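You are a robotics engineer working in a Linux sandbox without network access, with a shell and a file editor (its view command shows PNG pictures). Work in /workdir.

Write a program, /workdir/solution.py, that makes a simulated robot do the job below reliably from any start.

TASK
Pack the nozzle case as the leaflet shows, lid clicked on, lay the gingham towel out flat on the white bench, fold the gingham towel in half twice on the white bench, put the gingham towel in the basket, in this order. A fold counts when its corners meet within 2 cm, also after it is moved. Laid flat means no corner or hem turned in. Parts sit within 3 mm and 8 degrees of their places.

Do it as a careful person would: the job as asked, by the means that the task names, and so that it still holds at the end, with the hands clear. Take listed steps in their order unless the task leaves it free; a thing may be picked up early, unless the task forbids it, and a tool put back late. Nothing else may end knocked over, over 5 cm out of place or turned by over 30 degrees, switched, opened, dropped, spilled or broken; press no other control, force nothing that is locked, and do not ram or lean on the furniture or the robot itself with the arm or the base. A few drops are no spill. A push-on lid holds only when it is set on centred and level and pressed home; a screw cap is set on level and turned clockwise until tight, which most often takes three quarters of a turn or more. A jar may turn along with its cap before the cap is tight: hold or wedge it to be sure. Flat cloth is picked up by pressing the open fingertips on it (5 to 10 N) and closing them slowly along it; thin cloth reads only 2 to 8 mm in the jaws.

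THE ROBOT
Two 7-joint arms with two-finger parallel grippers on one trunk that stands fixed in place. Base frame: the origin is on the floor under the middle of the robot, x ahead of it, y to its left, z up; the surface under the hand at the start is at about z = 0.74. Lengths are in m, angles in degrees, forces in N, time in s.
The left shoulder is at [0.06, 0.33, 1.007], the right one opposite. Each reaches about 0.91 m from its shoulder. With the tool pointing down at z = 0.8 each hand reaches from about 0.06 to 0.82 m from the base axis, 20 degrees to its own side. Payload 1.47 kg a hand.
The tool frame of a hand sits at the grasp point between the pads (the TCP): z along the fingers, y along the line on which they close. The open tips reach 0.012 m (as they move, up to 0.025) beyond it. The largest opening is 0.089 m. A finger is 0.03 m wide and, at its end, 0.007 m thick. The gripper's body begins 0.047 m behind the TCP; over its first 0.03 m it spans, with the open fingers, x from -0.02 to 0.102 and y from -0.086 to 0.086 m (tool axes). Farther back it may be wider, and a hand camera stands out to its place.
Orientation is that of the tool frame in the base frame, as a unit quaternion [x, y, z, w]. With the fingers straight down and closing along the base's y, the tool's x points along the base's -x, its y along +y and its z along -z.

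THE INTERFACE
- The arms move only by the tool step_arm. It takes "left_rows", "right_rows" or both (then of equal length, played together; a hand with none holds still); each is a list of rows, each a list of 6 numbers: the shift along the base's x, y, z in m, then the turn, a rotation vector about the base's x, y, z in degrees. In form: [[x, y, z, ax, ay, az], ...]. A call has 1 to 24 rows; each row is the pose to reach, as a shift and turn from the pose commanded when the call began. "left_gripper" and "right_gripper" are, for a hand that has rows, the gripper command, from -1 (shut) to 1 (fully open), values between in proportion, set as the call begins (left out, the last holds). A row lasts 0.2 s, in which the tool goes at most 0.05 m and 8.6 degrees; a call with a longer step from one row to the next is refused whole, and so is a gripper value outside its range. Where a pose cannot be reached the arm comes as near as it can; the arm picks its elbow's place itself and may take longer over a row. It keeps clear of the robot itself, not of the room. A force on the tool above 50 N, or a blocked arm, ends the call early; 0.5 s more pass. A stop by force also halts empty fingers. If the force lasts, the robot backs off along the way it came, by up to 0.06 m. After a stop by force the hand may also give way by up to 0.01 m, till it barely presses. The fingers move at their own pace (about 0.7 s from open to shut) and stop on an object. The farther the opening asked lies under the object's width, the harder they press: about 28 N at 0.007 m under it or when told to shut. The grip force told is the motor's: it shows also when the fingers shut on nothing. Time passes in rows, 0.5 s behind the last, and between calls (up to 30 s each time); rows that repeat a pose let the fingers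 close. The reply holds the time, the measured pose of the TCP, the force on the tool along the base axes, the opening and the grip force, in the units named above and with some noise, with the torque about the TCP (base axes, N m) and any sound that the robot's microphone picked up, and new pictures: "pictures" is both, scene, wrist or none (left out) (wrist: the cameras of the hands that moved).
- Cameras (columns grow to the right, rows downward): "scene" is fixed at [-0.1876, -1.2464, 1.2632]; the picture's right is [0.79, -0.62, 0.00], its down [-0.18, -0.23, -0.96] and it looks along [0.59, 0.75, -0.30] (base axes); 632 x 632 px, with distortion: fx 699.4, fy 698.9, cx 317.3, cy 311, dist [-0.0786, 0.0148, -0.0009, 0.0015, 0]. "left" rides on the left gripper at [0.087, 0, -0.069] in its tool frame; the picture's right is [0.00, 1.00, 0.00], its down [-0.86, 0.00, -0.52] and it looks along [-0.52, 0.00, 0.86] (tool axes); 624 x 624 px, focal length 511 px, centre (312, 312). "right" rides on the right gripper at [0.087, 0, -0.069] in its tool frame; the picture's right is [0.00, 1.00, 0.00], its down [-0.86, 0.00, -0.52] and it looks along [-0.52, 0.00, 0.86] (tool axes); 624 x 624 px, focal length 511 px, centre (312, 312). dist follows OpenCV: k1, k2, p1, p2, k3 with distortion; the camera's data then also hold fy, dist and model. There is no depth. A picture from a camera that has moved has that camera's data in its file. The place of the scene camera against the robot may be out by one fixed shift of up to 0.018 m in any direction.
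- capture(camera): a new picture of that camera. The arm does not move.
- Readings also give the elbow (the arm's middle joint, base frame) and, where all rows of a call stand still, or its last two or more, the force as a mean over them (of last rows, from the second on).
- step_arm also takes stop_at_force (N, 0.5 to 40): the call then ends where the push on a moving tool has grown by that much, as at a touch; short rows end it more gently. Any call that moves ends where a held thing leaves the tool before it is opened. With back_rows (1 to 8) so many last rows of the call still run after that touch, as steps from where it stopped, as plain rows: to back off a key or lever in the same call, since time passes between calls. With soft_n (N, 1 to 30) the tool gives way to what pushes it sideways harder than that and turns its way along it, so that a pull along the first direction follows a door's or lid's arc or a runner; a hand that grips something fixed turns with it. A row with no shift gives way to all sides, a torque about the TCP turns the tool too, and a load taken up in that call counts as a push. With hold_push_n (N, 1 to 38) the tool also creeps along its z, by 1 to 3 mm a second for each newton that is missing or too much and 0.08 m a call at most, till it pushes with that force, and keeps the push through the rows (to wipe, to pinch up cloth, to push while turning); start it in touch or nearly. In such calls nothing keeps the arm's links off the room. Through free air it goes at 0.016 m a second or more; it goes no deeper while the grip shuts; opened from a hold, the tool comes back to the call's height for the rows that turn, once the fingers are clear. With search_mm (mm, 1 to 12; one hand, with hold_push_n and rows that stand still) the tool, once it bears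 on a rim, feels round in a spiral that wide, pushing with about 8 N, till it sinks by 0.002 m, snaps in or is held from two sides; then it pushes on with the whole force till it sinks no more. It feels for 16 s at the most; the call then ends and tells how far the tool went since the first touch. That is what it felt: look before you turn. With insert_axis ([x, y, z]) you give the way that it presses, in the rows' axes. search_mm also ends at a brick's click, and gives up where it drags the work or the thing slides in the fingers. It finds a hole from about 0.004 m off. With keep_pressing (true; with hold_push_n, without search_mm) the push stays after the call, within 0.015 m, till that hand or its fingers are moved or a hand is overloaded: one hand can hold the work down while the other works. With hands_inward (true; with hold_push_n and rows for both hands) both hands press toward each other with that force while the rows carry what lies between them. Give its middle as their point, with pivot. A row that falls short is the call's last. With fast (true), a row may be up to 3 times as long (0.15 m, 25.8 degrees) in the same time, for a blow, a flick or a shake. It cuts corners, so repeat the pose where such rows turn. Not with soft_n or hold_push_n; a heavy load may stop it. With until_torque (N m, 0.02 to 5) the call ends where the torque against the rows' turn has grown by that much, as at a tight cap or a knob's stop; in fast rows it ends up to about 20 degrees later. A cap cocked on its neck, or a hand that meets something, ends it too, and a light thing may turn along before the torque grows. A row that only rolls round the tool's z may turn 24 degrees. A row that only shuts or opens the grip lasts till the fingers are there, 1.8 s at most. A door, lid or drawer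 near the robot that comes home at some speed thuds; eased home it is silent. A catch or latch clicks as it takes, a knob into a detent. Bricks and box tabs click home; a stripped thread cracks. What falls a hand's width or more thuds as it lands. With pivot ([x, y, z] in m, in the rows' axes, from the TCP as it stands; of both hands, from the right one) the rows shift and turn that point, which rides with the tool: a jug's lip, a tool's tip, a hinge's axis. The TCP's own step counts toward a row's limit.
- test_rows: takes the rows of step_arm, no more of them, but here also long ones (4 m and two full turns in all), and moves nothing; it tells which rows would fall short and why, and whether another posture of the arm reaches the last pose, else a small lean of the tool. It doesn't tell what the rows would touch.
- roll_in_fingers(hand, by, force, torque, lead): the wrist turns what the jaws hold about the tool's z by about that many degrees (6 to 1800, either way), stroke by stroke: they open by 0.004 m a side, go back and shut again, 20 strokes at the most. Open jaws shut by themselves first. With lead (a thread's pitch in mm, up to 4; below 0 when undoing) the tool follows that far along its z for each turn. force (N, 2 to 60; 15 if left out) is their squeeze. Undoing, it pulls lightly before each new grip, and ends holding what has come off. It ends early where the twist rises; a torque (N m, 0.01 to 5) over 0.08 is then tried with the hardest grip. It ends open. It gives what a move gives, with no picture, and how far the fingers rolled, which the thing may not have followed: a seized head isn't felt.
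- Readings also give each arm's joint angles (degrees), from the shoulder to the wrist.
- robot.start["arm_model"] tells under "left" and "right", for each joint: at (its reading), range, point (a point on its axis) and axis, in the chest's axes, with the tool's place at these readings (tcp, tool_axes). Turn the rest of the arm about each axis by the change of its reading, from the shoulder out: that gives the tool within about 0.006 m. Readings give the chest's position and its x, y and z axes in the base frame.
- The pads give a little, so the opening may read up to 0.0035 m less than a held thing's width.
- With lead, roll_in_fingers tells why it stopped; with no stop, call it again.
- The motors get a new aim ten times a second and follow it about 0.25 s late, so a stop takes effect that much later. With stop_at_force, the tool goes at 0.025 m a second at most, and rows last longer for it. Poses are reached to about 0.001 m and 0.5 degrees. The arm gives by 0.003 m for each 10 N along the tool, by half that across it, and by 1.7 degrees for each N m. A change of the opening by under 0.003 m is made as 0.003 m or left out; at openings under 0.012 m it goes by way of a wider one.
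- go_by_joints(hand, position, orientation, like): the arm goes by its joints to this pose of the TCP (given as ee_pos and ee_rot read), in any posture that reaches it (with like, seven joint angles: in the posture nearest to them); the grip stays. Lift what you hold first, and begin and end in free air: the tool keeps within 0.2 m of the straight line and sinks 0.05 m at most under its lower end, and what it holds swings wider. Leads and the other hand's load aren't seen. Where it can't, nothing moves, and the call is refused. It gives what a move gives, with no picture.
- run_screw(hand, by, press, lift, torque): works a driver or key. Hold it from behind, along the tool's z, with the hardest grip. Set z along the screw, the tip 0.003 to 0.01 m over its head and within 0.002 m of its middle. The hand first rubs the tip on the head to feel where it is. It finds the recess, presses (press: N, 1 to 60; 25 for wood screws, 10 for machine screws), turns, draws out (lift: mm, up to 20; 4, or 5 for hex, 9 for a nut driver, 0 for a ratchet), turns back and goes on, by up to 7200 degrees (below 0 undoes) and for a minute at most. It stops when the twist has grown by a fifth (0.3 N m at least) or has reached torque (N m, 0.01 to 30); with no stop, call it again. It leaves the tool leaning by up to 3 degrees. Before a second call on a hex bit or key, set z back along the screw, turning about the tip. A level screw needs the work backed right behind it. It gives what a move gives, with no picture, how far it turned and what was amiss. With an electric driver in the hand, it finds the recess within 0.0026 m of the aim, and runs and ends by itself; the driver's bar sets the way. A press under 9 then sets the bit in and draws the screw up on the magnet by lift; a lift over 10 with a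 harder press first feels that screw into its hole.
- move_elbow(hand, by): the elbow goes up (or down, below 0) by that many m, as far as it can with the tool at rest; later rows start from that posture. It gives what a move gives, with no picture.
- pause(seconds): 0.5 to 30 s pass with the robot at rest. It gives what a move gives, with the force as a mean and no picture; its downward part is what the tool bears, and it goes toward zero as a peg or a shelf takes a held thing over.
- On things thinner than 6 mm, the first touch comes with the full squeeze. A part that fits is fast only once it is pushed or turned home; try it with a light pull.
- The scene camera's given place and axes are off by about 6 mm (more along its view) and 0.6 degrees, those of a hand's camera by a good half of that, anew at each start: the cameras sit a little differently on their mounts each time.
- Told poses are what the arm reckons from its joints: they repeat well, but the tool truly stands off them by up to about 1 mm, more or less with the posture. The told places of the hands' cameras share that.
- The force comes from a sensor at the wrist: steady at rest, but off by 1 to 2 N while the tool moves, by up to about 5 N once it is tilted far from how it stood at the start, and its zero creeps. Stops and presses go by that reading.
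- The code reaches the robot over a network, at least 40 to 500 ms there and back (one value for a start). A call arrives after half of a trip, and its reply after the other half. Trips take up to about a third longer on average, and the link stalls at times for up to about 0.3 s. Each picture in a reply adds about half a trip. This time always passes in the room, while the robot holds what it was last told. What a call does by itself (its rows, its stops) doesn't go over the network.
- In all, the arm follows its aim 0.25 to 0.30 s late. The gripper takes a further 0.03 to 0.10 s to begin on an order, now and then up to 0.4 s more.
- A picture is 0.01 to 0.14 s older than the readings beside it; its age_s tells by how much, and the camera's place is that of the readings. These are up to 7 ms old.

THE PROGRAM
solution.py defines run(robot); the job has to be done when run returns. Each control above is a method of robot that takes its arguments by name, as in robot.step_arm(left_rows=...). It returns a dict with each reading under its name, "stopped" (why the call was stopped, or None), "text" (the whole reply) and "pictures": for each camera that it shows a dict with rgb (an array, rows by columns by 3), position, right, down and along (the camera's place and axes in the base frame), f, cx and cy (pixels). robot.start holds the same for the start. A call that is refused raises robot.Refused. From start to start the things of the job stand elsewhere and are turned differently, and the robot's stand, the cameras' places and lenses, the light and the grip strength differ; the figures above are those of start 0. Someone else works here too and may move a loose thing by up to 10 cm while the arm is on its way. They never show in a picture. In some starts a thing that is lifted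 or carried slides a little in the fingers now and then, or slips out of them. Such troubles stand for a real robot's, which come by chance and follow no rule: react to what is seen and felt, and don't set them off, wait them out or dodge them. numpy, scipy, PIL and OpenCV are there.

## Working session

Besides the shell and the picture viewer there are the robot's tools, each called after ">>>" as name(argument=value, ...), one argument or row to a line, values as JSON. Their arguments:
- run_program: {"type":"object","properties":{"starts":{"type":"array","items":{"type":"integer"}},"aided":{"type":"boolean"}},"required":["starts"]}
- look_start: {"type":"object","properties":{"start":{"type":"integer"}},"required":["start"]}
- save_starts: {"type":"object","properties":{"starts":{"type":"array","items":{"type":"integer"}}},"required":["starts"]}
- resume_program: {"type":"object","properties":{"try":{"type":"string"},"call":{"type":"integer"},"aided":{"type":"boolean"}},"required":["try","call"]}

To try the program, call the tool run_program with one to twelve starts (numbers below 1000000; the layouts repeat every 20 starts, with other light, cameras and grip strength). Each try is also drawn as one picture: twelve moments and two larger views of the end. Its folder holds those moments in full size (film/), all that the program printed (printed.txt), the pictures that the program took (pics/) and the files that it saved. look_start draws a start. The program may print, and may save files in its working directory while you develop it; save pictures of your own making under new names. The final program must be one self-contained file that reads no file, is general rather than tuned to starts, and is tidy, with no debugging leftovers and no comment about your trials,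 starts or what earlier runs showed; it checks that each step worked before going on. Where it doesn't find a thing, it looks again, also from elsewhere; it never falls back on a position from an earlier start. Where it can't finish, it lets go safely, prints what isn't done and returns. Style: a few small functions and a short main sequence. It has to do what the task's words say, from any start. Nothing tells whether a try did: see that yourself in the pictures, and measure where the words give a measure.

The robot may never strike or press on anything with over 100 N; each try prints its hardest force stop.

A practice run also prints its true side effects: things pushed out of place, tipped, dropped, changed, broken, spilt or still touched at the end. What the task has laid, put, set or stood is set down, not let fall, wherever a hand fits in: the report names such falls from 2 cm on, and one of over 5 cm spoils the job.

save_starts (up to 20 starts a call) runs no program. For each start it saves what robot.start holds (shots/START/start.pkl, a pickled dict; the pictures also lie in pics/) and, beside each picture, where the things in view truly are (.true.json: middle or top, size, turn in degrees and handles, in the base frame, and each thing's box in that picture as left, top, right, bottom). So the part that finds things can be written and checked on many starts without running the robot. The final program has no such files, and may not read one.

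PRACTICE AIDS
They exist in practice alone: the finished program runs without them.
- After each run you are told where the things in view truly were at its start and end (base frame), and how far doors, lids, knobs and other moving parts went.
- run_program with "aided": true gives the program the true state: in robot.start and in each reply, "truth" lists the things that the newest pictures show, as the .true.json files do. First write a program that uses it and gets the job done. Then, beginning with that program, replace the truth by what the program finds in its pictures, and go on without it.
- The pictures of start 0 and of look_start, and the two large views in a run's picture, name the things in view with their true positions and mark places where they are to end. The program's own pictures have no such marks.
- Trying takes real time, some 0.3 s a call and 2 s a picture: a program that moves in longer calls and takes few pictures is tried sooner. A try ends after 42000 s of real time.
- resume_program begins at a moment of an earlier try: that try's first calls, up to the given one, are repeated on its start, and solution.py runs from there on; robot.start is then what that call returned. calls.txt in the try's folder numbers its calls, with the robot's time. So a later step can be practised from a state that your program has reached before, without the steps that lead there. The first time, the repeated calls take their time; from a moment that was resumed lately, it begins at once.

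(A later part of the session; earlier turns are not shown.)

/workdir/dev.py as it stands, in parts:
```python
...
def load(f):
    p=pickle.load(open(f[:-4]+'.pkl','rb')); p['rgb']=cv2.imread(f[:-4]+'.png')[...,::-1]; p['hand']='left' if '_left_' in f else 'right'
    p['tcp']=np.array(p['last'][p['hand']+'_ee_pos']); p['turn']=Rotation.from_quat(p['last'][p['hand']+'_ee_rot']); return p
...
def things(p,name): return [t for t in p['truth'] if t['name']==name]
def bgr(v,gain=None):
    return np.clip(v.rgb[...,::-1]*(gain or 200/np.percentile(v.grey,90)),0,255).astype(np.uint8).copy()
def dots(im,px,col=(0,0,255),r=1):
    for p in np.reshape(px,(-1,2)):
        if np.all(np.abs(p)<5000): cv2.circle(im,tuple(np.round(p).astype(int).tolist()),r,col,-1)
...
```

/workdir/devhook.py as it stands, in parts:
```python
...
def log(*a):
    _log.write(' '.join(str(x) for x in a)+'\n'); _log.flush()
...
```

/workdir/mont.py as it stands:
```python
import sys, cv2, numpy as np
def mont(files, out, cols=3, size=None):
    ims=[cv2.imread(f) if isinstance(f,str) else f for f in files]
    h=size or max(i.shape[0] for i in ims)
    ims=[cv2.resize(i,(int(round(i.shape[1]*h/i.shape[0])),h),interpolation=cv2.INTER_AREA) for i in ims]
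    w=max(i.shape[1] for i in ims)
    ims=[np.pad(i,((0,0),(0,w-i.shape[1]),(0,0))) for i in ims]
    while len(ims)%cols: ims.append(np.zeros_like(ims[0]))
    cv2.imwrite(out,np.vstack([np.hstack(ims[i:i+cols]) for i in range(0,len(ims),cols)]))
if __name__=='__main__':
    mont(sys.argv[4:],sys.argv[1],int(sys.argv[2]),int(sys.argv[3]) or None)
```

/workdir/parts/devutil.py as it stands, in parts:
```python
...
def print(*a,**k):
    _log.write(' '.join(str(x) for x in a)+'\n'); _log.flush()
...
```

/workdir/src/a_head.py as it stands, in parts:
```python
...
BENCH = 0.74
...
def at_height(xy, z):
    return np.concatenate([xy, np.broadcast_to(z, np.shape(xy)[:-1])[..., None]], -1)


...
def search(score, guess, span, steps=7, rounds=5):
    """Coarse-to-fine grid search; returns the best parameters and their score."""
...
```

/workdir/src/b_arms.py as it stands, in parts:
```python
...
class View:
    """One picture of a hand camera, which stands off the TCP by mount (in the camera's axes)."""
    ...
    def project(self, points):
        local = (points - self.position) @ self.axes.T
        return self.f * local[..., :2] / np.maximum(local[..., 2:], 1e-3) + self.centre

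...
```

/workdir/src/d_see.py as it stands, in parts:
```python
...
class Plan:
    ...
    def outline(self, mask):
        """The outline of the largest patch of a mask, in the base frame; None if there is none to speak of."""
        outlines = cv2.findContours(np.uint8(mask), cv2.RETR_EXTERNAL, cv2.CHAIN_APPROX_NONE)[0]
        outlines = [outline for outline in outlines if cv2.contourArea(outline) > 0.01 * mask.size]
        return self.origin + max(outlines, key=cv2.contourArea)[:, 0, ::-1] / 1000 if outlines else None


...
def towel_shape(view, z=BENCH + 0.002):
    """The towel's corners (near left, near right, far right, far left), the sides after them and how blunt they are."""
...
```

```bash
cd /workdir && for d in runs/025_*; do echo -n "${d: -4}: "; awk '/STEP fold_again/{f=1} f&&/weave_shift/{print} f&&/w0.0[0-9]* .*hold_push/{print} f&&/w0.000/{n=4} n>0{if(!/w0.000/)print; n--; if(n==0) exit}' $d/log.txt | grep -v -E 'SCENE|TRUE' | python3 -c "
import sys,re
for l in sys.stdin:
    if 'weave' in l: print('sh',re.sub(r'\s+',' ',l.split('=')[1].strip()),end=' ')
    else: print('/'.join(re.findall(r' o(\d\S+)',l)),end=' ')
print()"; done; grep -n -A22 'STEP fold_again' runs/025_start1010/log.txt | head -24 | sed -e 's/ e\[[^]]*\]//g' | cut -c1-200
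```

```text
1001: sh [-0.002 -0.001] sh [-0.003 0. ] 36.7/36.4 25.6/24.1 13.7/13.0 5.0/4.3 4.7/4.0 
1004: sh [ 0.001 -0.002] sh [ 0.001 -0.001] 38.0/36.8 26.0/26.0 14.4/14.4 6.4/4.4 6.4/4.4 
1006: sh [0.001 0. ] sh [0. 0.001] 37.3/38.3 26.4/26.1 14.5/14.5 6.3/5.6 6.3/5.6 
1007: 
1008: sh [0. 0.001] sh [-0.001 0.002] 37.7/37.7 25.5/25.5 13.3/14.3 6.1/4.4 4.8/4.4 
1010: sh [0. 0.] sh [0. 0.001] 37.6/38.1 26.4/25.6 14.4/12.5 5.1/4.0 3.2/2.4 
1011: sh [-0.001 0.001] sh [0. 0.001] 36.7/36.7 25.1/24.8 14.0/14.0 2.7/6.5 2.7/5.9 
1013: sh [ 0. -0.001] sh [0. 0.] 37.6/36.7 25.2/24.8 14.8/13.6 5.6/4.4 5.3/4.4 
1014: sh [0.002 0.001] sh [0.002 0.002] 37.2/36.8 25.2/24.8 14.0/13.7 4.4/4.8 4.0/2.3 
1016: sh [-0.001 0. ] sh [0. 0.] 38.3/36.8 24.9/24.9 13.3/13.6 3.5/5.5 3.2/5.5 
1017: sh [ 0.002 -0.001] sh [0.002 0. ] 38.9/38.4 25.5/25.5 14.0/13.1 4.8/3.9 4.8/3.9 
1018: sh [-0.001 -0.002] sh [-0.002 -0.004] 37.6/37.6 25.3/24.0 13.6/12.8 4.8/5.3 4.4/5.3 
229:STEP fold_again 365.6
230-    368.3 l[0.5488, 0.1136, 0.8989]y180 F[0.2, 0.5, -0.3] o49.9 r[0.3636, -0.1074, 0.9002]y180 F[-0.3, 0.1, 0.3] o49.9 w0.050  
231-    369.8 l[0.5482, 0.0038, 0.8497]y180 F[0.3, 0.4, 0.0] o49.9 r[0.3641, 0.0034, 0.8492]y180 F[-0.3, 0.3, 0.5] o49.9 w0.050  
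232-  > weave_shift (  [0.5486 0.0038]) = [0. 0.]
233-  > weave_shift (  [0.3635 0.0034]) = [0.    0.001]
234-    373.0 l[0.5493, 0.0029, 0.8172]y180 F[0.4, 0.5, -0.2] o49.9 r[0.3626, 0.0039, 0.8169]y180 F[-0.1, 0.2, 0.4] o49.9   
235-    375.5 l[0.5484, 0.004, 0.769]y180 F[0.3, 0.5, 0.1] o49.9 r[0.3637, 0.0047, 0.7694]y180 F[-0.3, 0.1, 0.4] o49.9  {'stop_at_force': 4} 
236-  > touch_down ( {l:[  0.5486   0.0038   0.745  180.1341   0.       0.    ] r:[  0.3635   0.0044   0.745  180.1341   0.       0.    ]}) = True
237-    376.7 l[0.5494, 0.003, 0.7653]y180 F[-0.9, 1.3, 7.3] o50.4 r[0.3642, 0.0056, 0.7645]y180 F[-1.3, -0.9, 8.6] o50.9  {'hold_push_n': 8} 
238-    378.5 l[0.5499, 0.0025, 0.7669]y180 F[1.1, 0.1, 6.7] o37.6 r[0.3661, 0.0067, 0.7663]y180 F[-0.8, 0.1, 8.7] o38.1 w0.038 {'hold_push_n': 8} 
239-    379.6 l[0.5505, 0.0023, 0.7676]y180 F[-0.6, 0.4, 8.5] o26.4 r[0.3653, 0.0062, 0.767]y180 F[0.2, 0.8, 7.0] o25.6 w0.026 {'hold_push_n': 8} 
240-    380.8 l[0.5503, 0.0025, 0.7677]y180 F[0.1, 0.5, 8.0] o14.4 r[0.366, 0.0069, 0.7674]y180 F[1.0, 0.5, 6.5] o12.5 w0.014 {'hold_push_n': 8} 
241-    386.6 l[0.5501, 0.0029, 0.7674]y180 F[-1.1, 1.4, 9.0] o5.1 r[0.3657, 0.0067, 0.767]y180 F[0.7, 0.6, 8.2] o4.0 w0.000 {'hold_push_n': 8} 
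242-SCENE 016_scene_pinched2
243-     TRUE towel [[0.582, -0.137, 0.748], [0.579, -0.133, 0.741], [0.581, 0.144, 0.747], [0.584, 0.138, 0.745]] top 0.76 open 0.45
244-    388.2 l[0.5467, 0.0048, 0.7839]y180 F[0.1, 0.5, -0.1] o3.2 r[0.3615, 0.0026, 0.7849]y180 F[0.0, 0.1, 0.1] o2.4   
245-    389.9 l[0.5485, 0.0042, 0.7691]y180 F[0.0, 0.2, 0.3] o3.2 r[0.3632, 0.0046, 0.7702]y180 F[0.0, 0.2, 0.6] o2.4   
246-    391.5 l[0.5493, 0.0036, 0.7653]y180 F[-0.5, 1.0, 5.1] o49.9 r[0.3637, 0.005, 0.7649]y180 F[-0.8, 0.2, 4.0] o50.4 w0.050 {'hold_push_n': 8} 
247-    392.6 l[0.5481, 0.0045, 0.8366]y180 F[0.6, 0.5, 0.5] o49.6 r[0.3635, 0.0034, 0.8373]y180 F[-0.3, 0.3, 0.3] o50.4   
248-    394.6 l[0.5487, 0.1136, 0.8899]y180 F[0.3, 0.5, -0.3] o49.6 r[0.3637, -0.1053, 0.8899]y180 F[-0.1, 0.3, 0.2] o50.4   
249-MISS fold_again missed a layer of the towel
250-SETBACK fold_again Setback('missed a layer of the towel')
251-STEP put_down 394.6
--
```

```bash
cd /workdir && ls runs/025_start1010/*.png runs/025_start1011/*.png runs/025_start1014/*.png | grep -E 'pinched2|laid1|hang2' ; ls runs/025_start1011/pics | tail -5; cat t_zoom.py
```

```text
runs/025_start1010/014_scene_laid1.png
runs/025_start1010/016_scene_pinched2.png
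runs/025_start1010/018_scene_pinched2.png
runs/025_start1010/019_scene_hang2.png
runs/025_start1011/010_scene_laid1.png
runs/025_start1011/012_scene_pinched2.png
runs/025_start1014/010_scene_laid1.png
runs/025_start1014/012_scene_pinched2.png
258_left.png
264_left.json
264_left.png
264_right.json
264_right.png
import sys,glob,pickle,cv2,numpy as np
from mont import mont
# out cols files... : crop scene pictures around the towel
def crop(f,size=400):
    p=pickle.load(open(f[:-4]+'.pkl','rb')); im=cv2.imread(f)
    t=[t for t in p['truth'] or [] if t['name']=='gingham towel']
    P=np.array(t[0]['own_corners']+[p['last'][h+'_ee_pos'] for h in ('left','right') if p['last'][h+'_opening']<0.02])
    q=(P-p['position'])@np.array([p['right'],p['down'],p['along']]).T; q=p['f']*q[:,:2]/q[:,2:]+[p['cx'],p['cy']]
    c=(q.max(0)+q.min(0))/2; h=(q.max(0)-q.min(0)).max()/2+22; s=size/(2*h)
    im=cv2.warpAffine(im,np.array([[s,0,size/2-s*c[0]],[0,s,size/2-s*c[1]]]),(size,size),flags=cv2.INTER_CUBIC)
    im=np.clip(im*(215/np.percentile(im,95)),0,255).astype(np.uint8)
    cv2.putText(im,f.split('/')[1][-3:]+' '+f.split('_')[-1][:-4],(4,size-8),0,0.6,(255,0,0),2); return im
if __name__=='__main__': mont([crop(f) for f in sys.argv[3:]],sys.argv[1],int(sys.argv[2]))
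```

```bash
cd /workdir && ls runs/025_start1011/*.png | sed -n 9,16p; ls runs/025_start1014/*.png | sed -n 9,15p; ls runs/025_start1010/*.png | sed -n 14,24p; ls runs/025_start1018/*.png | sed -n 9,18p; cat mont.py; cat dev.py
```

```text
runs/025_start1011/009_scene_hang1.png
runs/025_start1011/010_scene_laid1.png
runs/025_start1011/011_left_overview.png
runs/025_start1011/012_scene_pinched2.png
runs/025_start1011/013_left_overview.png
runs/025_start1011/014_left_overview.png
runs/025_start1011/015_left_overview.png
runs/025_start1011/016_left_overview.png
runs/025_start1014/009_scene_hang1.png
runs/025_start1014/010_scene_laid1.png
runs/025_start1014/011_left_overview.png
runs/025_start1014/012_scene_pinched2.png
runs/025_start1014/013_left_overview.png
runs/025_start1014/014_left_overview.png
runs/025_start1014/015_left_overview.png
runs/025_start1010/014_scene_laid1.png
runs/025_start1010/015_left_overview.png
runs/025_start1010/016_scene_pinched2.png
runs/025_start1010/017_left_overview.png
runs/025_start1010/018_scene_pinched2.png
runs/025_start1010/019_scene_hang2.png
runs/025_start1010/020_scene_laid2.png
runs/025_start1010/021_left_overview.png
runs/025_start1010/022_left_look_around.png
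runs/025_start1010/023_left_overview.png
runs/025_start1010/024_left_look_around.png
runs/025_start1018/009_scene_pinched1.png
runs/025_start1018/010_scene_hang1.png
runs/025_start1018/011_scene_laid1.png
runs/025_start1018/012_left_overview.png
runs/025_start1018/013_scene_pinched2.png
runs/025_start1018/014_scene_hang2.png
runs/025_start1018/015_scene_laid2.png
runs/025_start1018/016_left_overview.png
runs/025_start1018/017_left_look_around.png
runs/025_start1018/018_left_overview.png
import sys, cv2, numpy as np
def mont(files, out, cols=3, size=None):
    ims=[cv2.imread(f) if isinstance(f,str) else f for f in files]
    h=size or max(i.shape[0] for i in ims)
    ims=[cv2.resize(i,(int(round(i.shape[1]*h/i.shape[0])),h),interpolation=cv2.INTER_AREA) for i in ims]
    w=max(i.shape[1] for i in ims)
    ims=[np.pad(i,((0,0),(0,w-i.shape[1]),(0,0))) for i in ims]
    while len(ims)%cols: ims.append(np.zeros_like(ims[0]))
    cv2.imwrite(out,np.vstack([np.hstack(ims[i:i+cols]) for i in range(0,len(ims),cols)]))
if __name__=='__main__':
    mont(sys.argv[4:],sys.argv[1],int(sys.argv[2]),int(sys.argv[3]) or None)
import pickle,sys,glob,time,os
for _f in sorted(glob.glob('/workdir/src/[a-y]_*.py')): exec(open(_f).read())
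from mont import mont
np.set_printoptions(precision=2,suppress=True,linewidth=200)
def load(f):
    p=pickle.load(open(f[:-4]+'.pkl','rb')); p['rgb']=cv2.imread(f[:-4]+'.png')[...,::-1]; p['hand']='left' if '_left_' in f else 'right'
    p['tcp']=np.array(p['last'][p['hand']+'_ee_pos']); p['turn']=Rotation.from_quat(p['last'][p['hand']+'_ee_rot']); return p
def cal(p): return fit_mount(p,p['tcp'],p['turn'])
def things(p,name): return [t for t in p['truth'] if t['name']==name]
def bgr(v,gain=None):
    return np.clip(v.rgb[...,::-1]*(gain or 200/np.percentile(v.grey,90)),0,255).astype(np.uint8).copy()
def dots(im,px,col=(0,0,255),r=1):
    for p in np.reshape(px,(-1,2)):
        if np.all(np.abs(p)<5000): cv2.circle(im,tuple(np.round(p).astype(int).tolist()),r,col,-1)
def views(d,keys):
    fs=sorted(glob.glob(d+'/[0-9]*.png')); m=None
    for f in fs:
        if any(k in f for k in keys) and 'scene' not in f:
            p=load(f)
            if p.get('mount') is None and m is None: m=startmount(d)[0]
            yield f,p,View(p,p['tcp'],p['mount'][0] if p.get('mount') else m)

import json
def startmount(d,hand='left'):
    f=sorted(glob.glob(d+f'/pics/*{hand}.json'))[0]; p=json.load(open(f)); p['rgb']=cv2.imread(f[:-5]+'.png')[...,::-1]
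    ax=np.array([p['right'],p['down'],p['along']]); tcp=np.array(p['position'])-(MOUNT+[0,0.0005,0])@ax
    return fit_mount(p,tcp,Rotation.from_quat([0,1,0,0]))
```

```bash
cd /workdir && cat > t_plan.py <<'E'
# out cols files... : overview pictures redrawn from above, cropped round the towel
from dev import *
def plan(f,size=420):
    p=load(f); v=View(p,p['tcp'],p['mount'][0]); t=things(p,'gingham towel'); s=towel_shape(v)
    c=(s.outline.max(0)+s.outline.min(0))/2; h=(s.outline.max(0)-s.outline.min(0)).max()/2+.025
    g=np.linspace(h,-h,size); P=at_height(c+np.stack(np.meshgrid(g,g,indexing='ij'),-1),BENCH+.003)
    im=cv2.remap(bgr(v),np.float32(v.project(P)),None,cv2.INTER_CUBIC)
    if t:
        for k,q in enumerate(t[0]['own_corners']):
            u=((c+h-q[:2])/(2*h)*size)[::-1]; dots(im,u,(255,0,0),2); cv2.putText(im,'%d:%d'%(k,round((q[2]-.74)*1000)),(int(np.clip(u[0]-10,0,size-40)),int(np.clip(u[1]-5-12*(k%2),12,size-4))),0,.4,(160,0,0),1)
    cv2.putText(im,f.split('/')[1][-4:]+' '+f.split('/')[2][:3],(size//2-40,size-4),0,0.5,(255,0,0),2); return im
if __name__=='__main__': mont([plan(f) for f in sys.argv[3:]],sys.argv[1],int(sys.argv[2]))
E
R=runs/025_start; python3 t_plan.py v/a.png 3 ${R}1010/017_left_overview.png ${R}1011/013_left_overview.png ${R}1014/013_left_overview.png ${R}1010/021_left_overview.png ${R}1018/012_left_overview.png ${R}1018/016_left_overview.png; python3 t_zoom.py v/b.png 3 ${R}1010/016_scene_pinched2.png ${R}1011/012_scene_pinched2.png ${R}1014/012_scene_pinched2.png ${R}1018/013_scene_pinched2.png ${R}1018/014_scene_hang2.png ${R}1018/015_scene_laid2.png
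```

```text
(no output)
```

View /workdir/v/a.png

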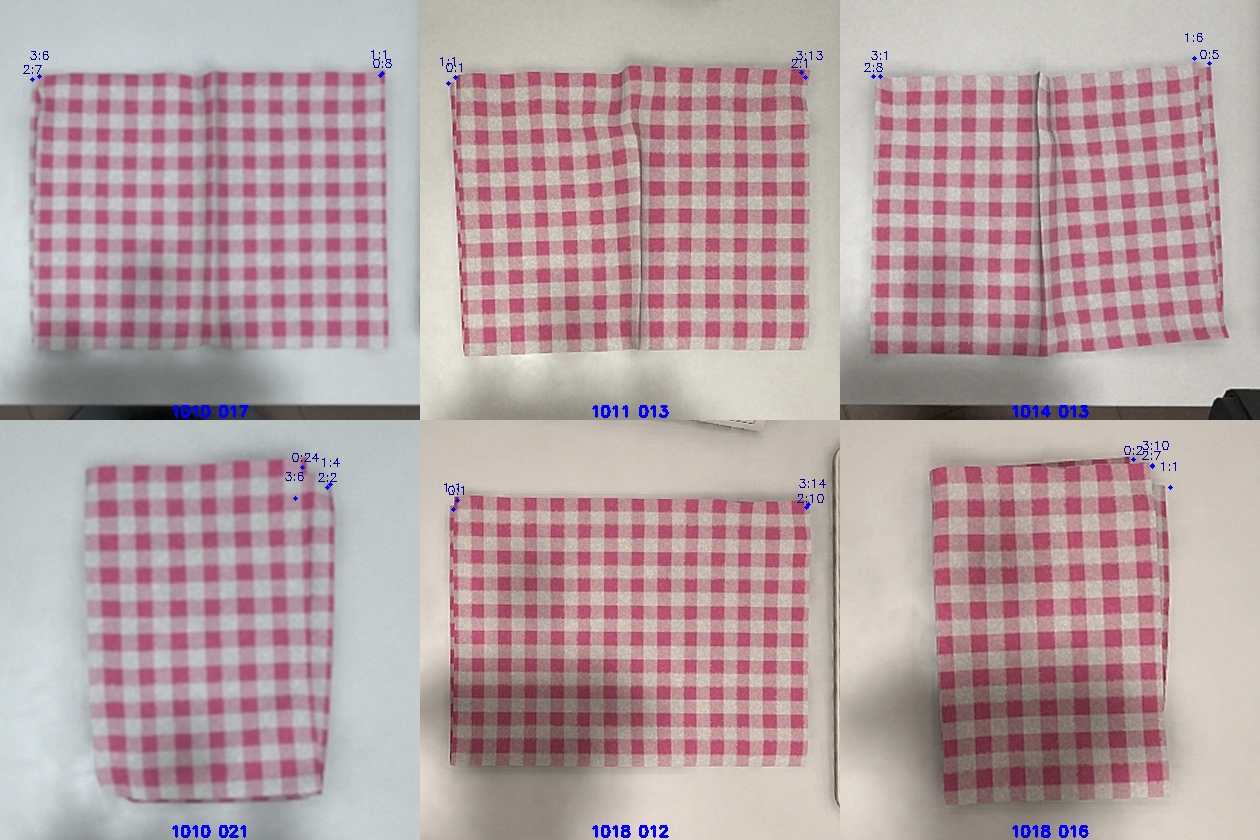

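View /workdir/v/b.png

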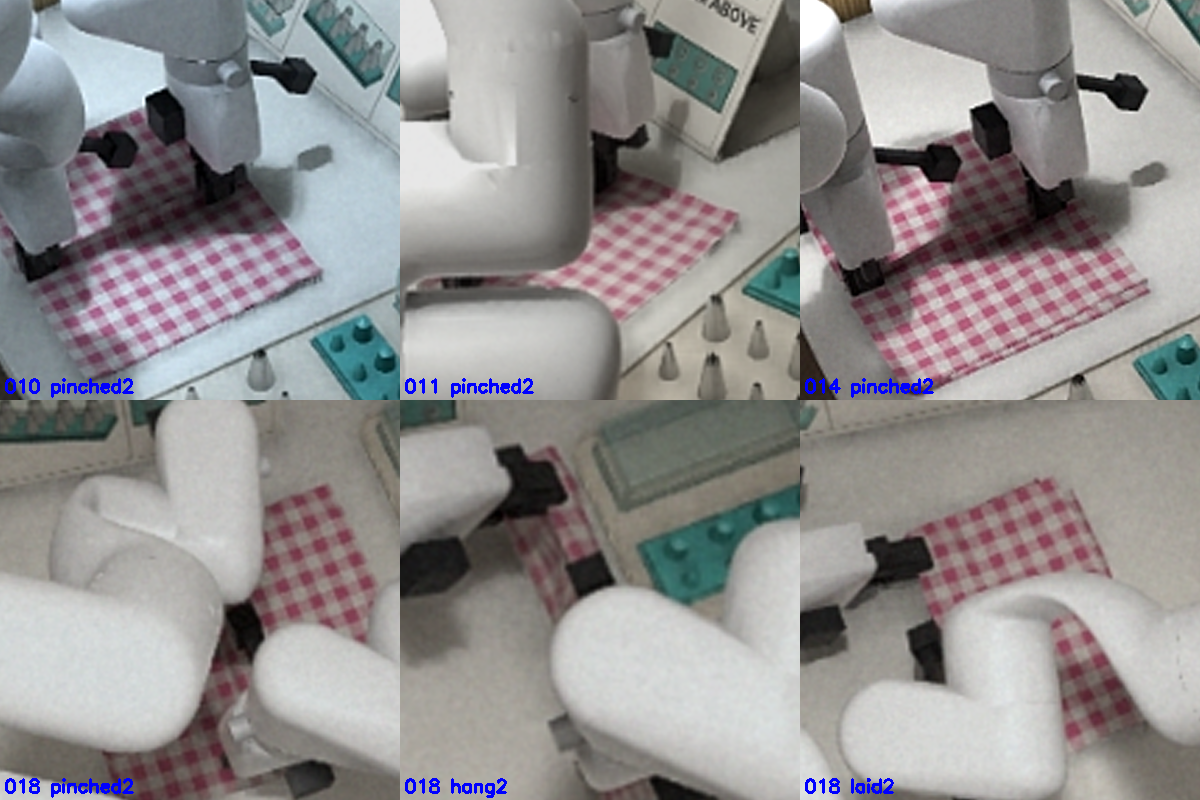

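```bash
cd /workdir && cat > t_p2.py <<'E'
import sys,re,ast,glob,numpy as np
# fold-2 pinch: how far each corner was drawn in, openings, and the result
for run in sys.argv[1:]:
  for d in sorted(glob.glob(f'runs/{run}_*')):
    L=open(d+'/log.txt').read().split('\n'); C=None
    for i,l in enumerate(L):
        m=re.search(r'TRUE towel (\[\[.*\]\])',l)
        if m: C=np.array(ast.literal_eval(m[1]))*1000
        if l.startswith('SCENE') and l.endswith('pinched2'):
            m=re.search(r'TRUE towel (\[\[.*\]\])',L[i+1])
            if not m: continue
            P=np.array(ast.literal_eval(m[1]))*1000; pos=re.findall(r' [lr](\[.*?\])y',L[i-1]); pos=np.array([ast.literal_eval(x) for x in pos])*1000
            if len(pos)<2: continue
            far=pos[np.argmax(pos[:,0])]; s=np.sign(C[:,1]-far[1]); drawn=-(P-C)[:,1]*s
            top=np.argmax([C[[0,3],2].sum(),C[[1,2],2].sum()]); o=[(0,3),(1,2)][top]; n=[(1,2),(0,3)][top]
            ops=[re.findall(r' o(\d\S+)',x) for x in [L[i-1]]+L[i+2:i+8] if ' F[' in x][:3]
            res=''
            for k in range(i,len(L)):
                if L[k].startswith('MISS'): res='MISS'; break
                if L[k].startswith('STATE'):
                    Q=[x for x in L[i:k] if 'TRUE towel' in x][-1]; Q=np.array(ast.literal_eval(re.search(r'(\[\[.*\]\])',Q)[1]))*1000
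                    res='%.0f'%max(np.linalg.norm((a-b)[:2]) for a in Q for b in Q); break
            print(run,d[-4:],'outer',drawn[list(o)].round().astype(int),'inner',drawn[list(n)].round().astype(int),'inset o/i %.0f %.0f'%(C[list(o),0].mean()-far[0],C[list(n),0].mean()-far[0]),'off o/i %.0f %.0f'%(far[1]-C[list(o),1].mean(),far[1]-C[list(n),1].mean()),' '.join('/'.join(x) for x in ops),'->',res)
            break
E
python3 t_p2.py 017 019 021 023 024 025
```

```text
017 t700 outer [22 20] inner [21 18] inset o/i 30 25 off o/i 1 -3 4.3/4.8 3.6/4.3 3.6/4.3 -> 17
017 t702 outer [20 21] inner [16 15] inset o/i 28 22 off o/i -6 -0 3.9/4.4 2.3/4.4 2.3/4.4 -> 160
017 t704 outer [25 24] inner [20 23] inset o/i 30 19 off o/i -2 10 12.0/8.4 11.2/4.7 11.2/4.7 -> 194
017 t707 outer [33 26] inner [23 26] inset o/i 27 21 off o/i -2 -3 6.8/4.0 6.0/3.6 6.0/3.6 -> 63
017 t710 outer [38 16] inner [25 16] inset o/i 33 14 off o/i -3 19 4.4/4.0 4.4/4.0 4.4/4.0 -> 22
017 t712 outer [21 18] inner [21 17] inset o/i 30 26 off o/i -3 4 4.8/4.8 4.4/4.4 4.4/4.4 -> 
017 t714 outer [25 19] inner [27 24] inset o/i 28 30 off o/i 2 -9 11.5/6.7 11.2/6.4 11.2/6.4 -> 217
017 t718 outer [15 19] inner [15 19] inset o/i 28 20 off o/i 3 2 6.1/5.3 4.4/4.8 4.4/4.8 -> 21
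019 t800 outer [20 21] inner [20 21] inset o/i 32 20 off o/i -7 8 6.8/5.3 4.4/5.3 4.0/4.8 -> 25
019 t802 outer [23 25] inner [23 20] inset o/i 26 20 off o/i -6 1 5.5/5.5 5.3/5.5 5.3/5.5 -> 22
019 t804 outer [22 18] inner [20 17] inset o/i 25 17 off o/i -4 -0 3.1/4.7 3.1/4.3 2.8/4.3 -> 30
019 t805 outer [21 18] inner [20 18] inset o/i 26 18 off o/i -3 -1 3.1/4.7 3.1/4.7 3.1/4.7 -> 33
019 t806 outer [21 23] inner [19 21] inset o/i 32 18 off o/i -7 5 7.9/5.2 4.3/2.0 4.3/2.0 -> 29
019 t807 outer [21 18] inner [24 13] inset o/i 15 27 off o/i -16 12 5.5/4.1 3.2/2.0 3.2/2.0 -> 41
019 t810 outer [18 15] inner [19 14] inset o/i 24 21 off o/i -0 -1 7.2/6.8 7.2/6.8 5.2/6.4 -> 18
019 t812 outer [19 17] inner [19 16] inset o/i 25 23 off o/i 3 -1 7.1/7.5 4.4/4.1 4.1/4.1 -> 23
019 t814 outer [21 21] inner [27 25] inset o/i 15 36 off o/i 8 -10 4.0/4.3 4.0/3.6 4.0/3.6 -> 48
019 t816 outer [24 15] inner [23 14] inset o/i 24 22 off o/i 2 -1 7.7/5.1 4.8/5.1 4.8/5.1 -> 23
021 t805 outer [20 23] inner [17 20] inset o/i 29 14 off o/i -7 0 8.1/4.4 4.4/2.3 4.4/2.3 -> 29
023 t805 outer [17 16] inner [17 16] inset o/i 27 27 off o/i -2 -0 4.7/4.7 4.7/4.7 4.4/4.4 -> 17
024 t901 outer [23 24] inner [21 20] inset o/i 28 19 off o/i -7 10 5.2/4.4 4.8/4.4 4.8/4.0 -> 28
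024 t902 outer [24 17] inner [22 18] inset o/i 25 24 off o/i -5 -0 4.0/5.6 4.0/5.6 4.0/5.6 -> MISS
024 t904 outer [23 18] inner [21 18] inset o/i 26 30 off o/i -2 0 5.6/4.8 4.8/4.4 4.4/4.4 -> 17
024 t906 outer [24 20] inner [19 17] inset o/i 29 20 off o/i -7 1 5.6/4.4 5.2/2.3 5.2/2.3 -> MISS
024 t911 outer [24 24] inner [21 20] inset o/i 28 24 off o/i -6 10 5.0/4.7 5.0/4.0 4.7/3.6 -> MISS
024 t912 outer [18 15] inner [17 14] inset o/i 27 27 off o/i -3 -0 6.0/4.0 4.8/4.0 4.4/4.0 -> 13
024 t914 outer [16 19] inner [15 19] inset o/i 27 26 off o/i -3 1 4.8/4.8 4.8/4.8 4.5/4.8 -> 18
024 t916 outer [20 17] inner [10  8] inset o/i 26 29 off o/i -1 1 4.4/4.4 2.3/4.4 2.3/4.0 -> 132
025 1001 outer [20 13] inner [19 13] inset o/i 25 21 off o/i -5 -5 5.0/4.3 4.7/4.0 4.7/4.3 -> 13
025 1004 outer [16 15] inner [16 13] inset o/i 25 25 off o/i -1 -1 6.4/4.4 6.4/4.4 6.4/4.4 -> 10
025 1006 outer [18 14] inner [18 13] inset o/i 26 20 off o/i -4 -2 6.3/5.6 6.3/5.6 6.3/5.6 -> 15
025 1008 outer [19 15] inner [18 14] inset o/i 24 19 off o/i -3 -1 6.1/4.4 4.8/4.4 4.8/4.4 -> 13
025 1010 outer [19 21] inner [16 21] inset o/i 30 26 off o/i 1 -5 5.1/4.0 3.2/2.4 3.2/2.4 -> MISS
025 1011 outer [21 17] inner [19 15] inset o/i 24 24 off o/i -1 -6 2.7/6.5 2.7/5.9 2.7/5.9 -> MISS
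025 1013 outer [21 16] inner [20 14] inset o/i 26 24 off o/i -4 2 5.6/4.4 5.3/4.4 5.3/4.4 -> 13
025 1014 outer [24 24] inner [19 22] inset o/i 30 28 off o/i -6 1 4.4/4.8 4.0/2.3 4.0/2.3 -> MISS
025 1016 outer [21 16] inner [20 15] inset o/i 24 20 off o/i -4 8 3.5/5.5 3.2/5.5 3.2/5.5 -> 
025 1017 outer [19 16] inner [18 15] inset o/i 27 25 off o/i -1 -0 4.8/3.9 4.8/3.9 4.8/3.9 -> 14
025 1018 outer [27 20] inner [23 24] inset o/i 26 20 off o/i -0 -3 4.8/5.3 4.4/5.3 4.4/5.3 -> 33
```

```bash
cd /workdir && for run in 007 009 016 017 019; do for d in runs/${run}_*; do python3 - "$d" <<'E'
import sys,re
d=sys.argv[1]
try: L=open(d+'/log.txt').read().split('\n')
except Exception: sys.exit()
for i,l in enumerate(L):
    if l.startswith('SCENE') and l.endswith('pinched2'):
        ws=[]
        for x in L[max(i-8,0):i]:
            if 'hold_push' in x: ws.append('/'.join(re.findall(r' o(\d\S+)',x)))
        after=['/'.join(re.findall(r' o(\d\S+)',x)) for x in L[i+1:i+5] if ' F[' in x][:1]
        print(d[5:],ws[0] if ws else '',ws[-1] if ws else '',after,re.findall(r"hold_push_n': (\d+)",L[i-1])); break
E
done; done | grep -v '^019'; grep -n 'V=\|V =' m_c3.py m_c4.py | cut -c1-400; grep -n "V\[" src_bak_016/e_towel.py src_bak_017/e_towel.py | grep -i -E 'width|open' | cut -c1-250
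```

```text
016_start614 45.1/45.1 4.5/4.5 ['3.9/4.5'] ['6']
016_start618 46.1/45.7 3.6/4.3 ['2.9/3.2'] ['6']
017_start700 50.9/50.9 4.3/4.8 ['3.6/4.3'] ['10']
017_start702 45.2/45.2 3.9/4.4 ['2.3/4.4'] ['10']
017_start704 65.2/64.8 12.0/8.4 ['11.2/4.7'] ['6']
017_start707 65.2/65.2 6.8/4.0 ['6.0/3.6'] ['6']
017_start710 50.0/50.4 4.4/4.0 ['4.4/4.0'] ['6']
017_start712 50.4/50.8 4.8/4.8 ['4.4/4.4'] ['10']
017_start714 65.6/65.6 11.5/6.7 ['11.2/6.4'] ['10']
017_start718 50.0/50.4 6.1/5.3 ['4.4/4.8'] ['6']
m_c4.py:37:V=dict(width=[(0.045,0.045),(0.045,0.065),(0.04,0.05)][v%3],push=[(6,6),(6,10)][v//3%2],drag=[0.05,0.09][v%2],
src_bak_017/e_towel.py:182:    turn, width = heading(far - near), V['width'][layers - 1]
src_bak_017/e_towel.py:187:    pinch(arms, grip, width, 0.001, V['push'][layers - 1])
src_bak_017/e_towel.py:201:    turn, (width, inset, share, push) = heading(far - near), V['carry']
```

```bash
cd /workdir && cat > t_p1.py <<'E'
import sys,re,ast,glob,numpy as np
# fold-1 pinch: how far each corner was drawn in
for run in sys.argv[1:]:
  for d in sorted(glob.glob(f'runs/{run}_*')):
    L=open(d+'/log.txt').read().split('\n'); C=None
    for i,l in enumerate(L):
        m=re.search(r'TRUE towel (\[\[.*\]\])',l)
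        if m: C=np.array(ast.literal_eval(m[1]))*1000
        if l.startswith('SCENE') and l.endswith('pinched1'):
            m=re.search(r'TRUE towel (\[\[.*\]\])',L[i+1])
            if not m: continue
            P=np.array(ast.literal_eval(m[1]))*1000; pos=np.array([ast.literal_eval(x) for x in re.findall(r' [lr](\[.*?\])y',L[i-1])])*1000
            if len(pos)<2: continue
            ops=re.findall(r' o(\d\S+)',L[i-1]); out=[]
            for k in np.argsort(pos[:,0]):
                ix=np.argsort(np.abs(C[:,0]-pos[k,0]))[:2]; ix=ix[np.argsort(-C[ix,1])]
                out.append('%s off %d o%s'%((-(P-C)[ix,1]*[1,-1]).round().astype(int),round(pos[k,1]-C[ix,1].mean()),ops[k]))
            print(run,d[-4:],' | '.join(out)); break
E
python3 t_p1.py 024 025
```

```text
024 t901 [15 19] off -2 o2.4 | [17 13] off 10 o5.2
024 t902 [18 15] off -3 o2.3 | [15 19] off 3 o2.3
024 t904 [17 15] off 1 o2.2 | [16 18] off 4 o2.2
024 t906 [14 19] off 1 o2.3 | [18 18] off 2 o2.9
024 t907 [15 20] off 0 o2.9 | [15 17] off 7 o2.5
024 t911 [14 18] off 0 o2.9 | [18 15] off 2 o2.5
024 t912 [19 14] off -6 o2.3 | [14 18] off 4 o2.3
024 t914 [13 20] off 4 o2.6 | [16 16] off 1 o2.6
024 t916 [18 16] off -1 o2.3 | [16 19] off 5 o2.3
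024 t918 [14 19] off 0 o2.4 | [18 15] off -4 o2.4
025 1001 [19 16] off -1 o2.5 | [15 19] off 4 o4.7
025 1004 [17 15] off -4 o2.3 | [14 20] off 6 o2.9
025 1006 [18 15] off -2 o2.3 | [16 19] off 0 o2.3
025 1008 [19 14] off -5 o2.4 | [14 20] off 3 o2.4
025 1010 [20 14] off 2 o3.2 | [13 19] off 0 o2.4
025 1011 [19 15] off -2 o2.4 | [14 19] off 2 o2.4
025 1013 [19 15] off -1 o2.7 | [15 19] off -3 o2.7
025 1014 [15 18] off 3 o2.3 | [17 17] off 1 o4.8
025 1016 [17 13] off -4 o2.3 | [15 15] off 10 o2.3
025 1017 [19 15] off -4 o2.3 | [15 15] off 1 o2.3
025 1018 [19 16] off -1 o2.9 | [15 20] off 1 o3.5
```

```bash
cd /workdir && R=runs/025_start; o(){ ls ${R}$1/*overview.png | sed -n "$2" | tr '\n' ' '; }; python3 t_plan.py v/a.png 4 $(o 1007 '4p;5p;7p;9p') $(o 1010 '4p;5p;6p;7p') $(o 1016 '4p;5p;6p;8p'); grep -B8 -A3 -m1 'MISS pinch' ${R}1007/log.txt | sed -e 's/ e\[[^]]*\]//g' | cut -c1-260; grep -B4 -m1 'MISS stretch' ${R}1016/log.txt | sed -e 's/ e\[[^]]*\]//g' | cut -c1-260
```

```text
    27.9 l[0.4189, 0.2894, 0.8492]y180 F[0.1, -0.2, 0.2] o40.3 r[0.3823, 0.0332, 0.8496]y180 F[0.0, -0.2, 0.4] o40.0 w0.040  
  > corner_shift ( [0.4205 0.3027] 135) = [-0.0078 -0.0045]
  > corner_shift ( [0.3795 0.0237] -135) = [-0.0003 -0.0017]
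    29.7 l[0.4115, 0.2855, 0.8161]y180 F[0.1, -0.1, -0.5] o40.3 r[0.383, 0.0301, 0.8168]y180 F[-0.2, 0.3, 0.3] o40.0   
    32.4 l[0.4118, 0.2849, 0.7687]y180 F[0.0, 0.0, 0.1] o40.3 r[0.3814, 0.0301, 0.7697]y180 F[-0.1, 0.1, 0.3] o40.0  {'stop_at_force': 4} 
  > touch_down ( {l:[  0.4118   0.2851   0.745  180.       0.       0.    ] r:[  0.3822   0.03     0.745  180.       0.       0.    ]}) = True
    33.7 l[0.4123, 0.2848, 0.7643]y180 F[-1.0, 0.6, 4.8] o40.3 r[0.3824, 0.0319, 0.766]y180 F[-1.4, 0.1, 5.4] o40.3  {'hold_push_n': 6} 
    35.0 l[0.4128, 0.2849, 0.7654]y180 F[0.2, -0.1, 0.3] o27.5 r[0.3826, 0.0329, 0.7678]y180 F[-0.4, -0.2, 1.5] o25.6 w0.028 {'hold_push_n': 6} STOP stopped in row 1 (left hand): the held thing left the tool; the commanded pose is now the measured one
MISS pinch stopped in row 1 (left hand): the held thing left the tool; the commanded pose is now the measured one
MISS spread stopped in row 1 (left hand): the held thing left the tool; the commanded pose is now the measured one
STEP put_down 35.0
    36.0 l[0.4128, 0.285, 0.7654]y180 F[0.0, -0.2, 0.1] o39.6 r[0.3827, 0.0327, 0.7673]y180 F[-0.2, 0.0, 0.4] o39.6 w0.040  
    278.7 l[0.6811, 0.1714, 0.7667]y87 F[-1.2, -0.4, 6.2] o8.4 r[0.6542, -0.2656, 0.7664]y267 F[-1.7, 0.6, 5.8] o8.1 w0.000 {'hold_push_n': 6} 
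    282.0 l[0.5667, 0.1747, 1.0941]y90 F[0.0, -0.3, 0.3] o2.9 r[0.5669, -0.245, 1.095]y270 F[-0.1, 0.2, -0.3] o7.5   
    284.1 l[0.5666, 0.1746, 1.095]y90 F[-0.1, -0.3, 0.0] o2.9 r[0.5669, -0.245, 1.095]y270 F[-0.2, 0.1, -0.4] o7.5   
    286.0 l[0.5671, 0.2009, 1.0996]y90 F[0.0, -0.3, -0.1] o2.9 r[0.5666, -0.271, 1.0986]y270 F[-0.6, 0.0, -0.4] o0.0  {'stop_at_force': 3} STOP stopped in row 4 (right hand): the held thing left the tool; the commanded pose is now the measured one
MISS stretch stopped in row 4 (right hand): the held thing left the tool; the commanded pose is now the measured one
```

View /workdir/v/a.png

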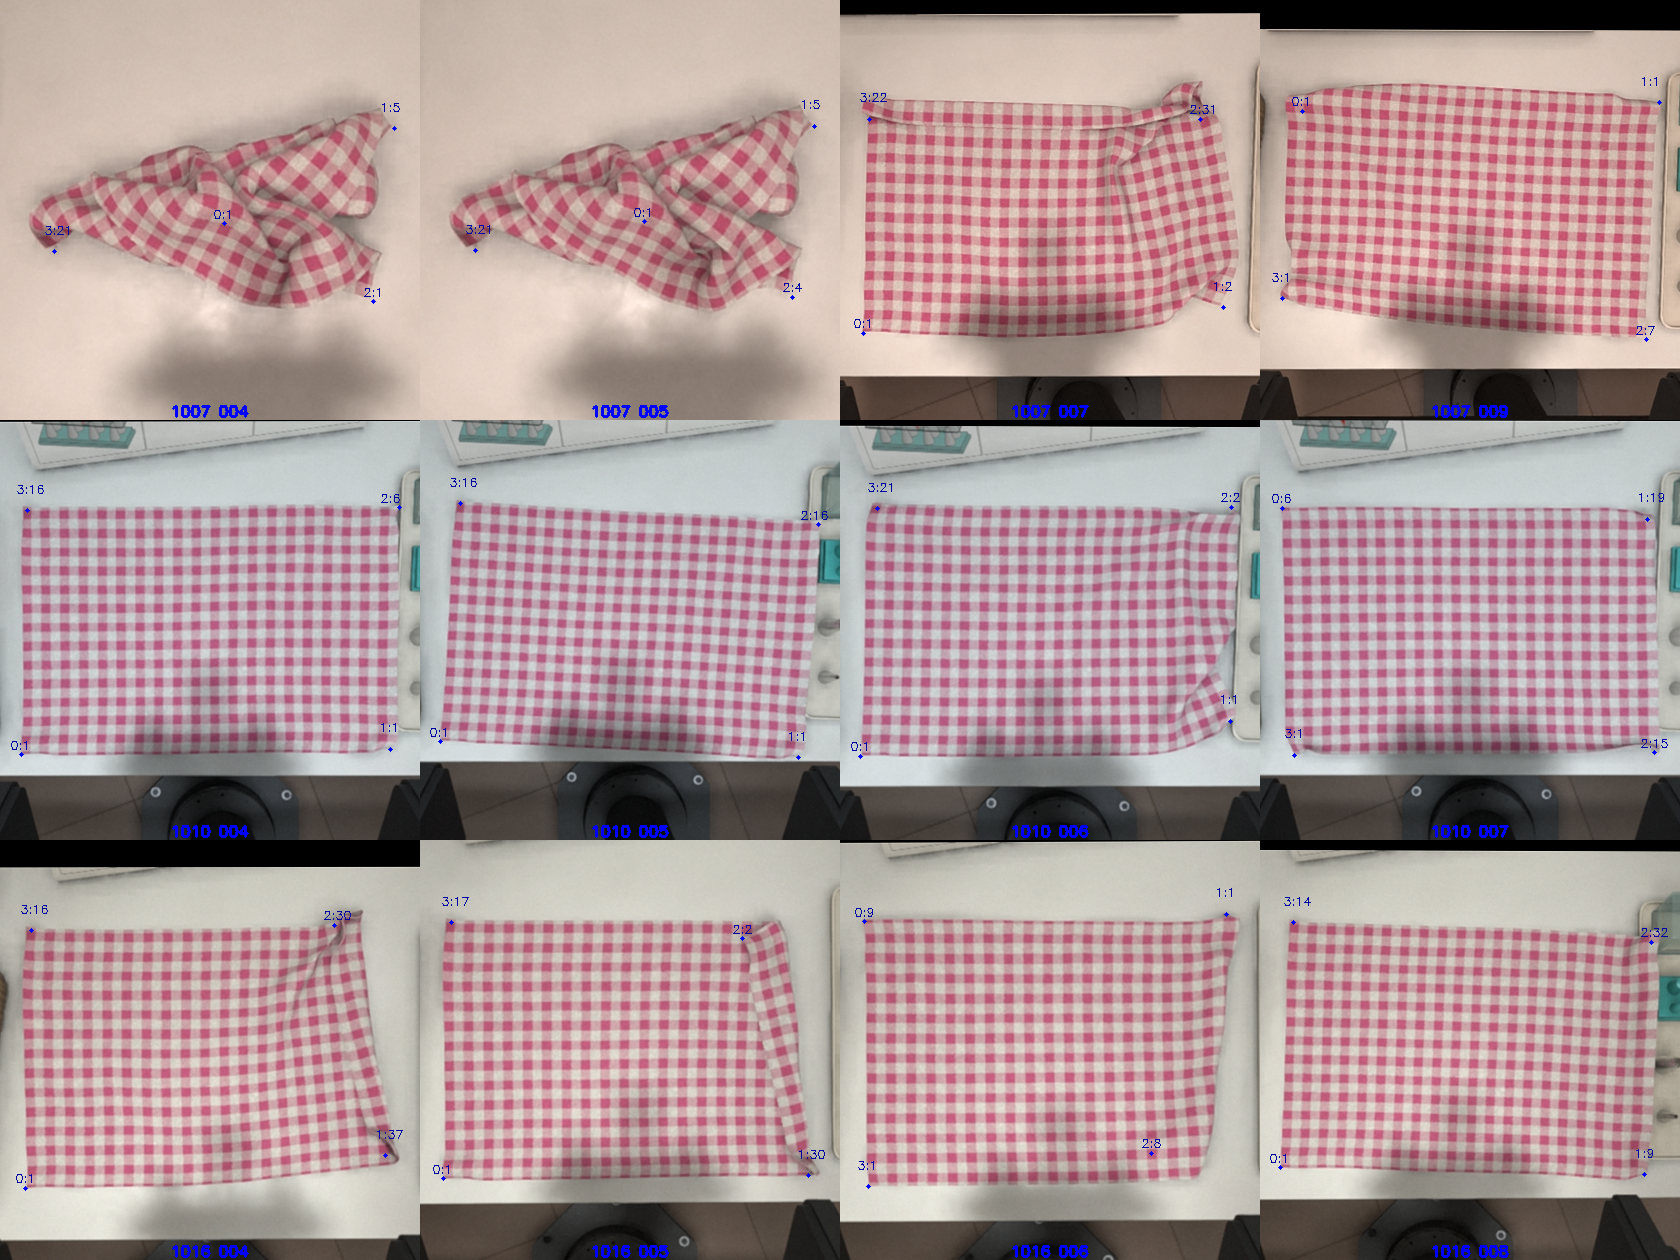

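```bash
cd /workdir && python3 - <<'E'
import glob,re
from t_plan import *
ims=[]
for d in sorted(glob.glob('runs/025_*'))+sorted(glob.glob('runs/024_*'))[:8]:
    L=open(d+'/log.txt').read().split('\n'); f=None
    for l in L:
        if l.startswith('LOOK'): f=l.split()[1]
        if l.startswith('STATE spreadf1 '): break
    ims.append(plan(d+'/'+f+'.png',380)[50:-30])
mont(ims,'v/a.png',4)
E
```

```text
(no output)
```

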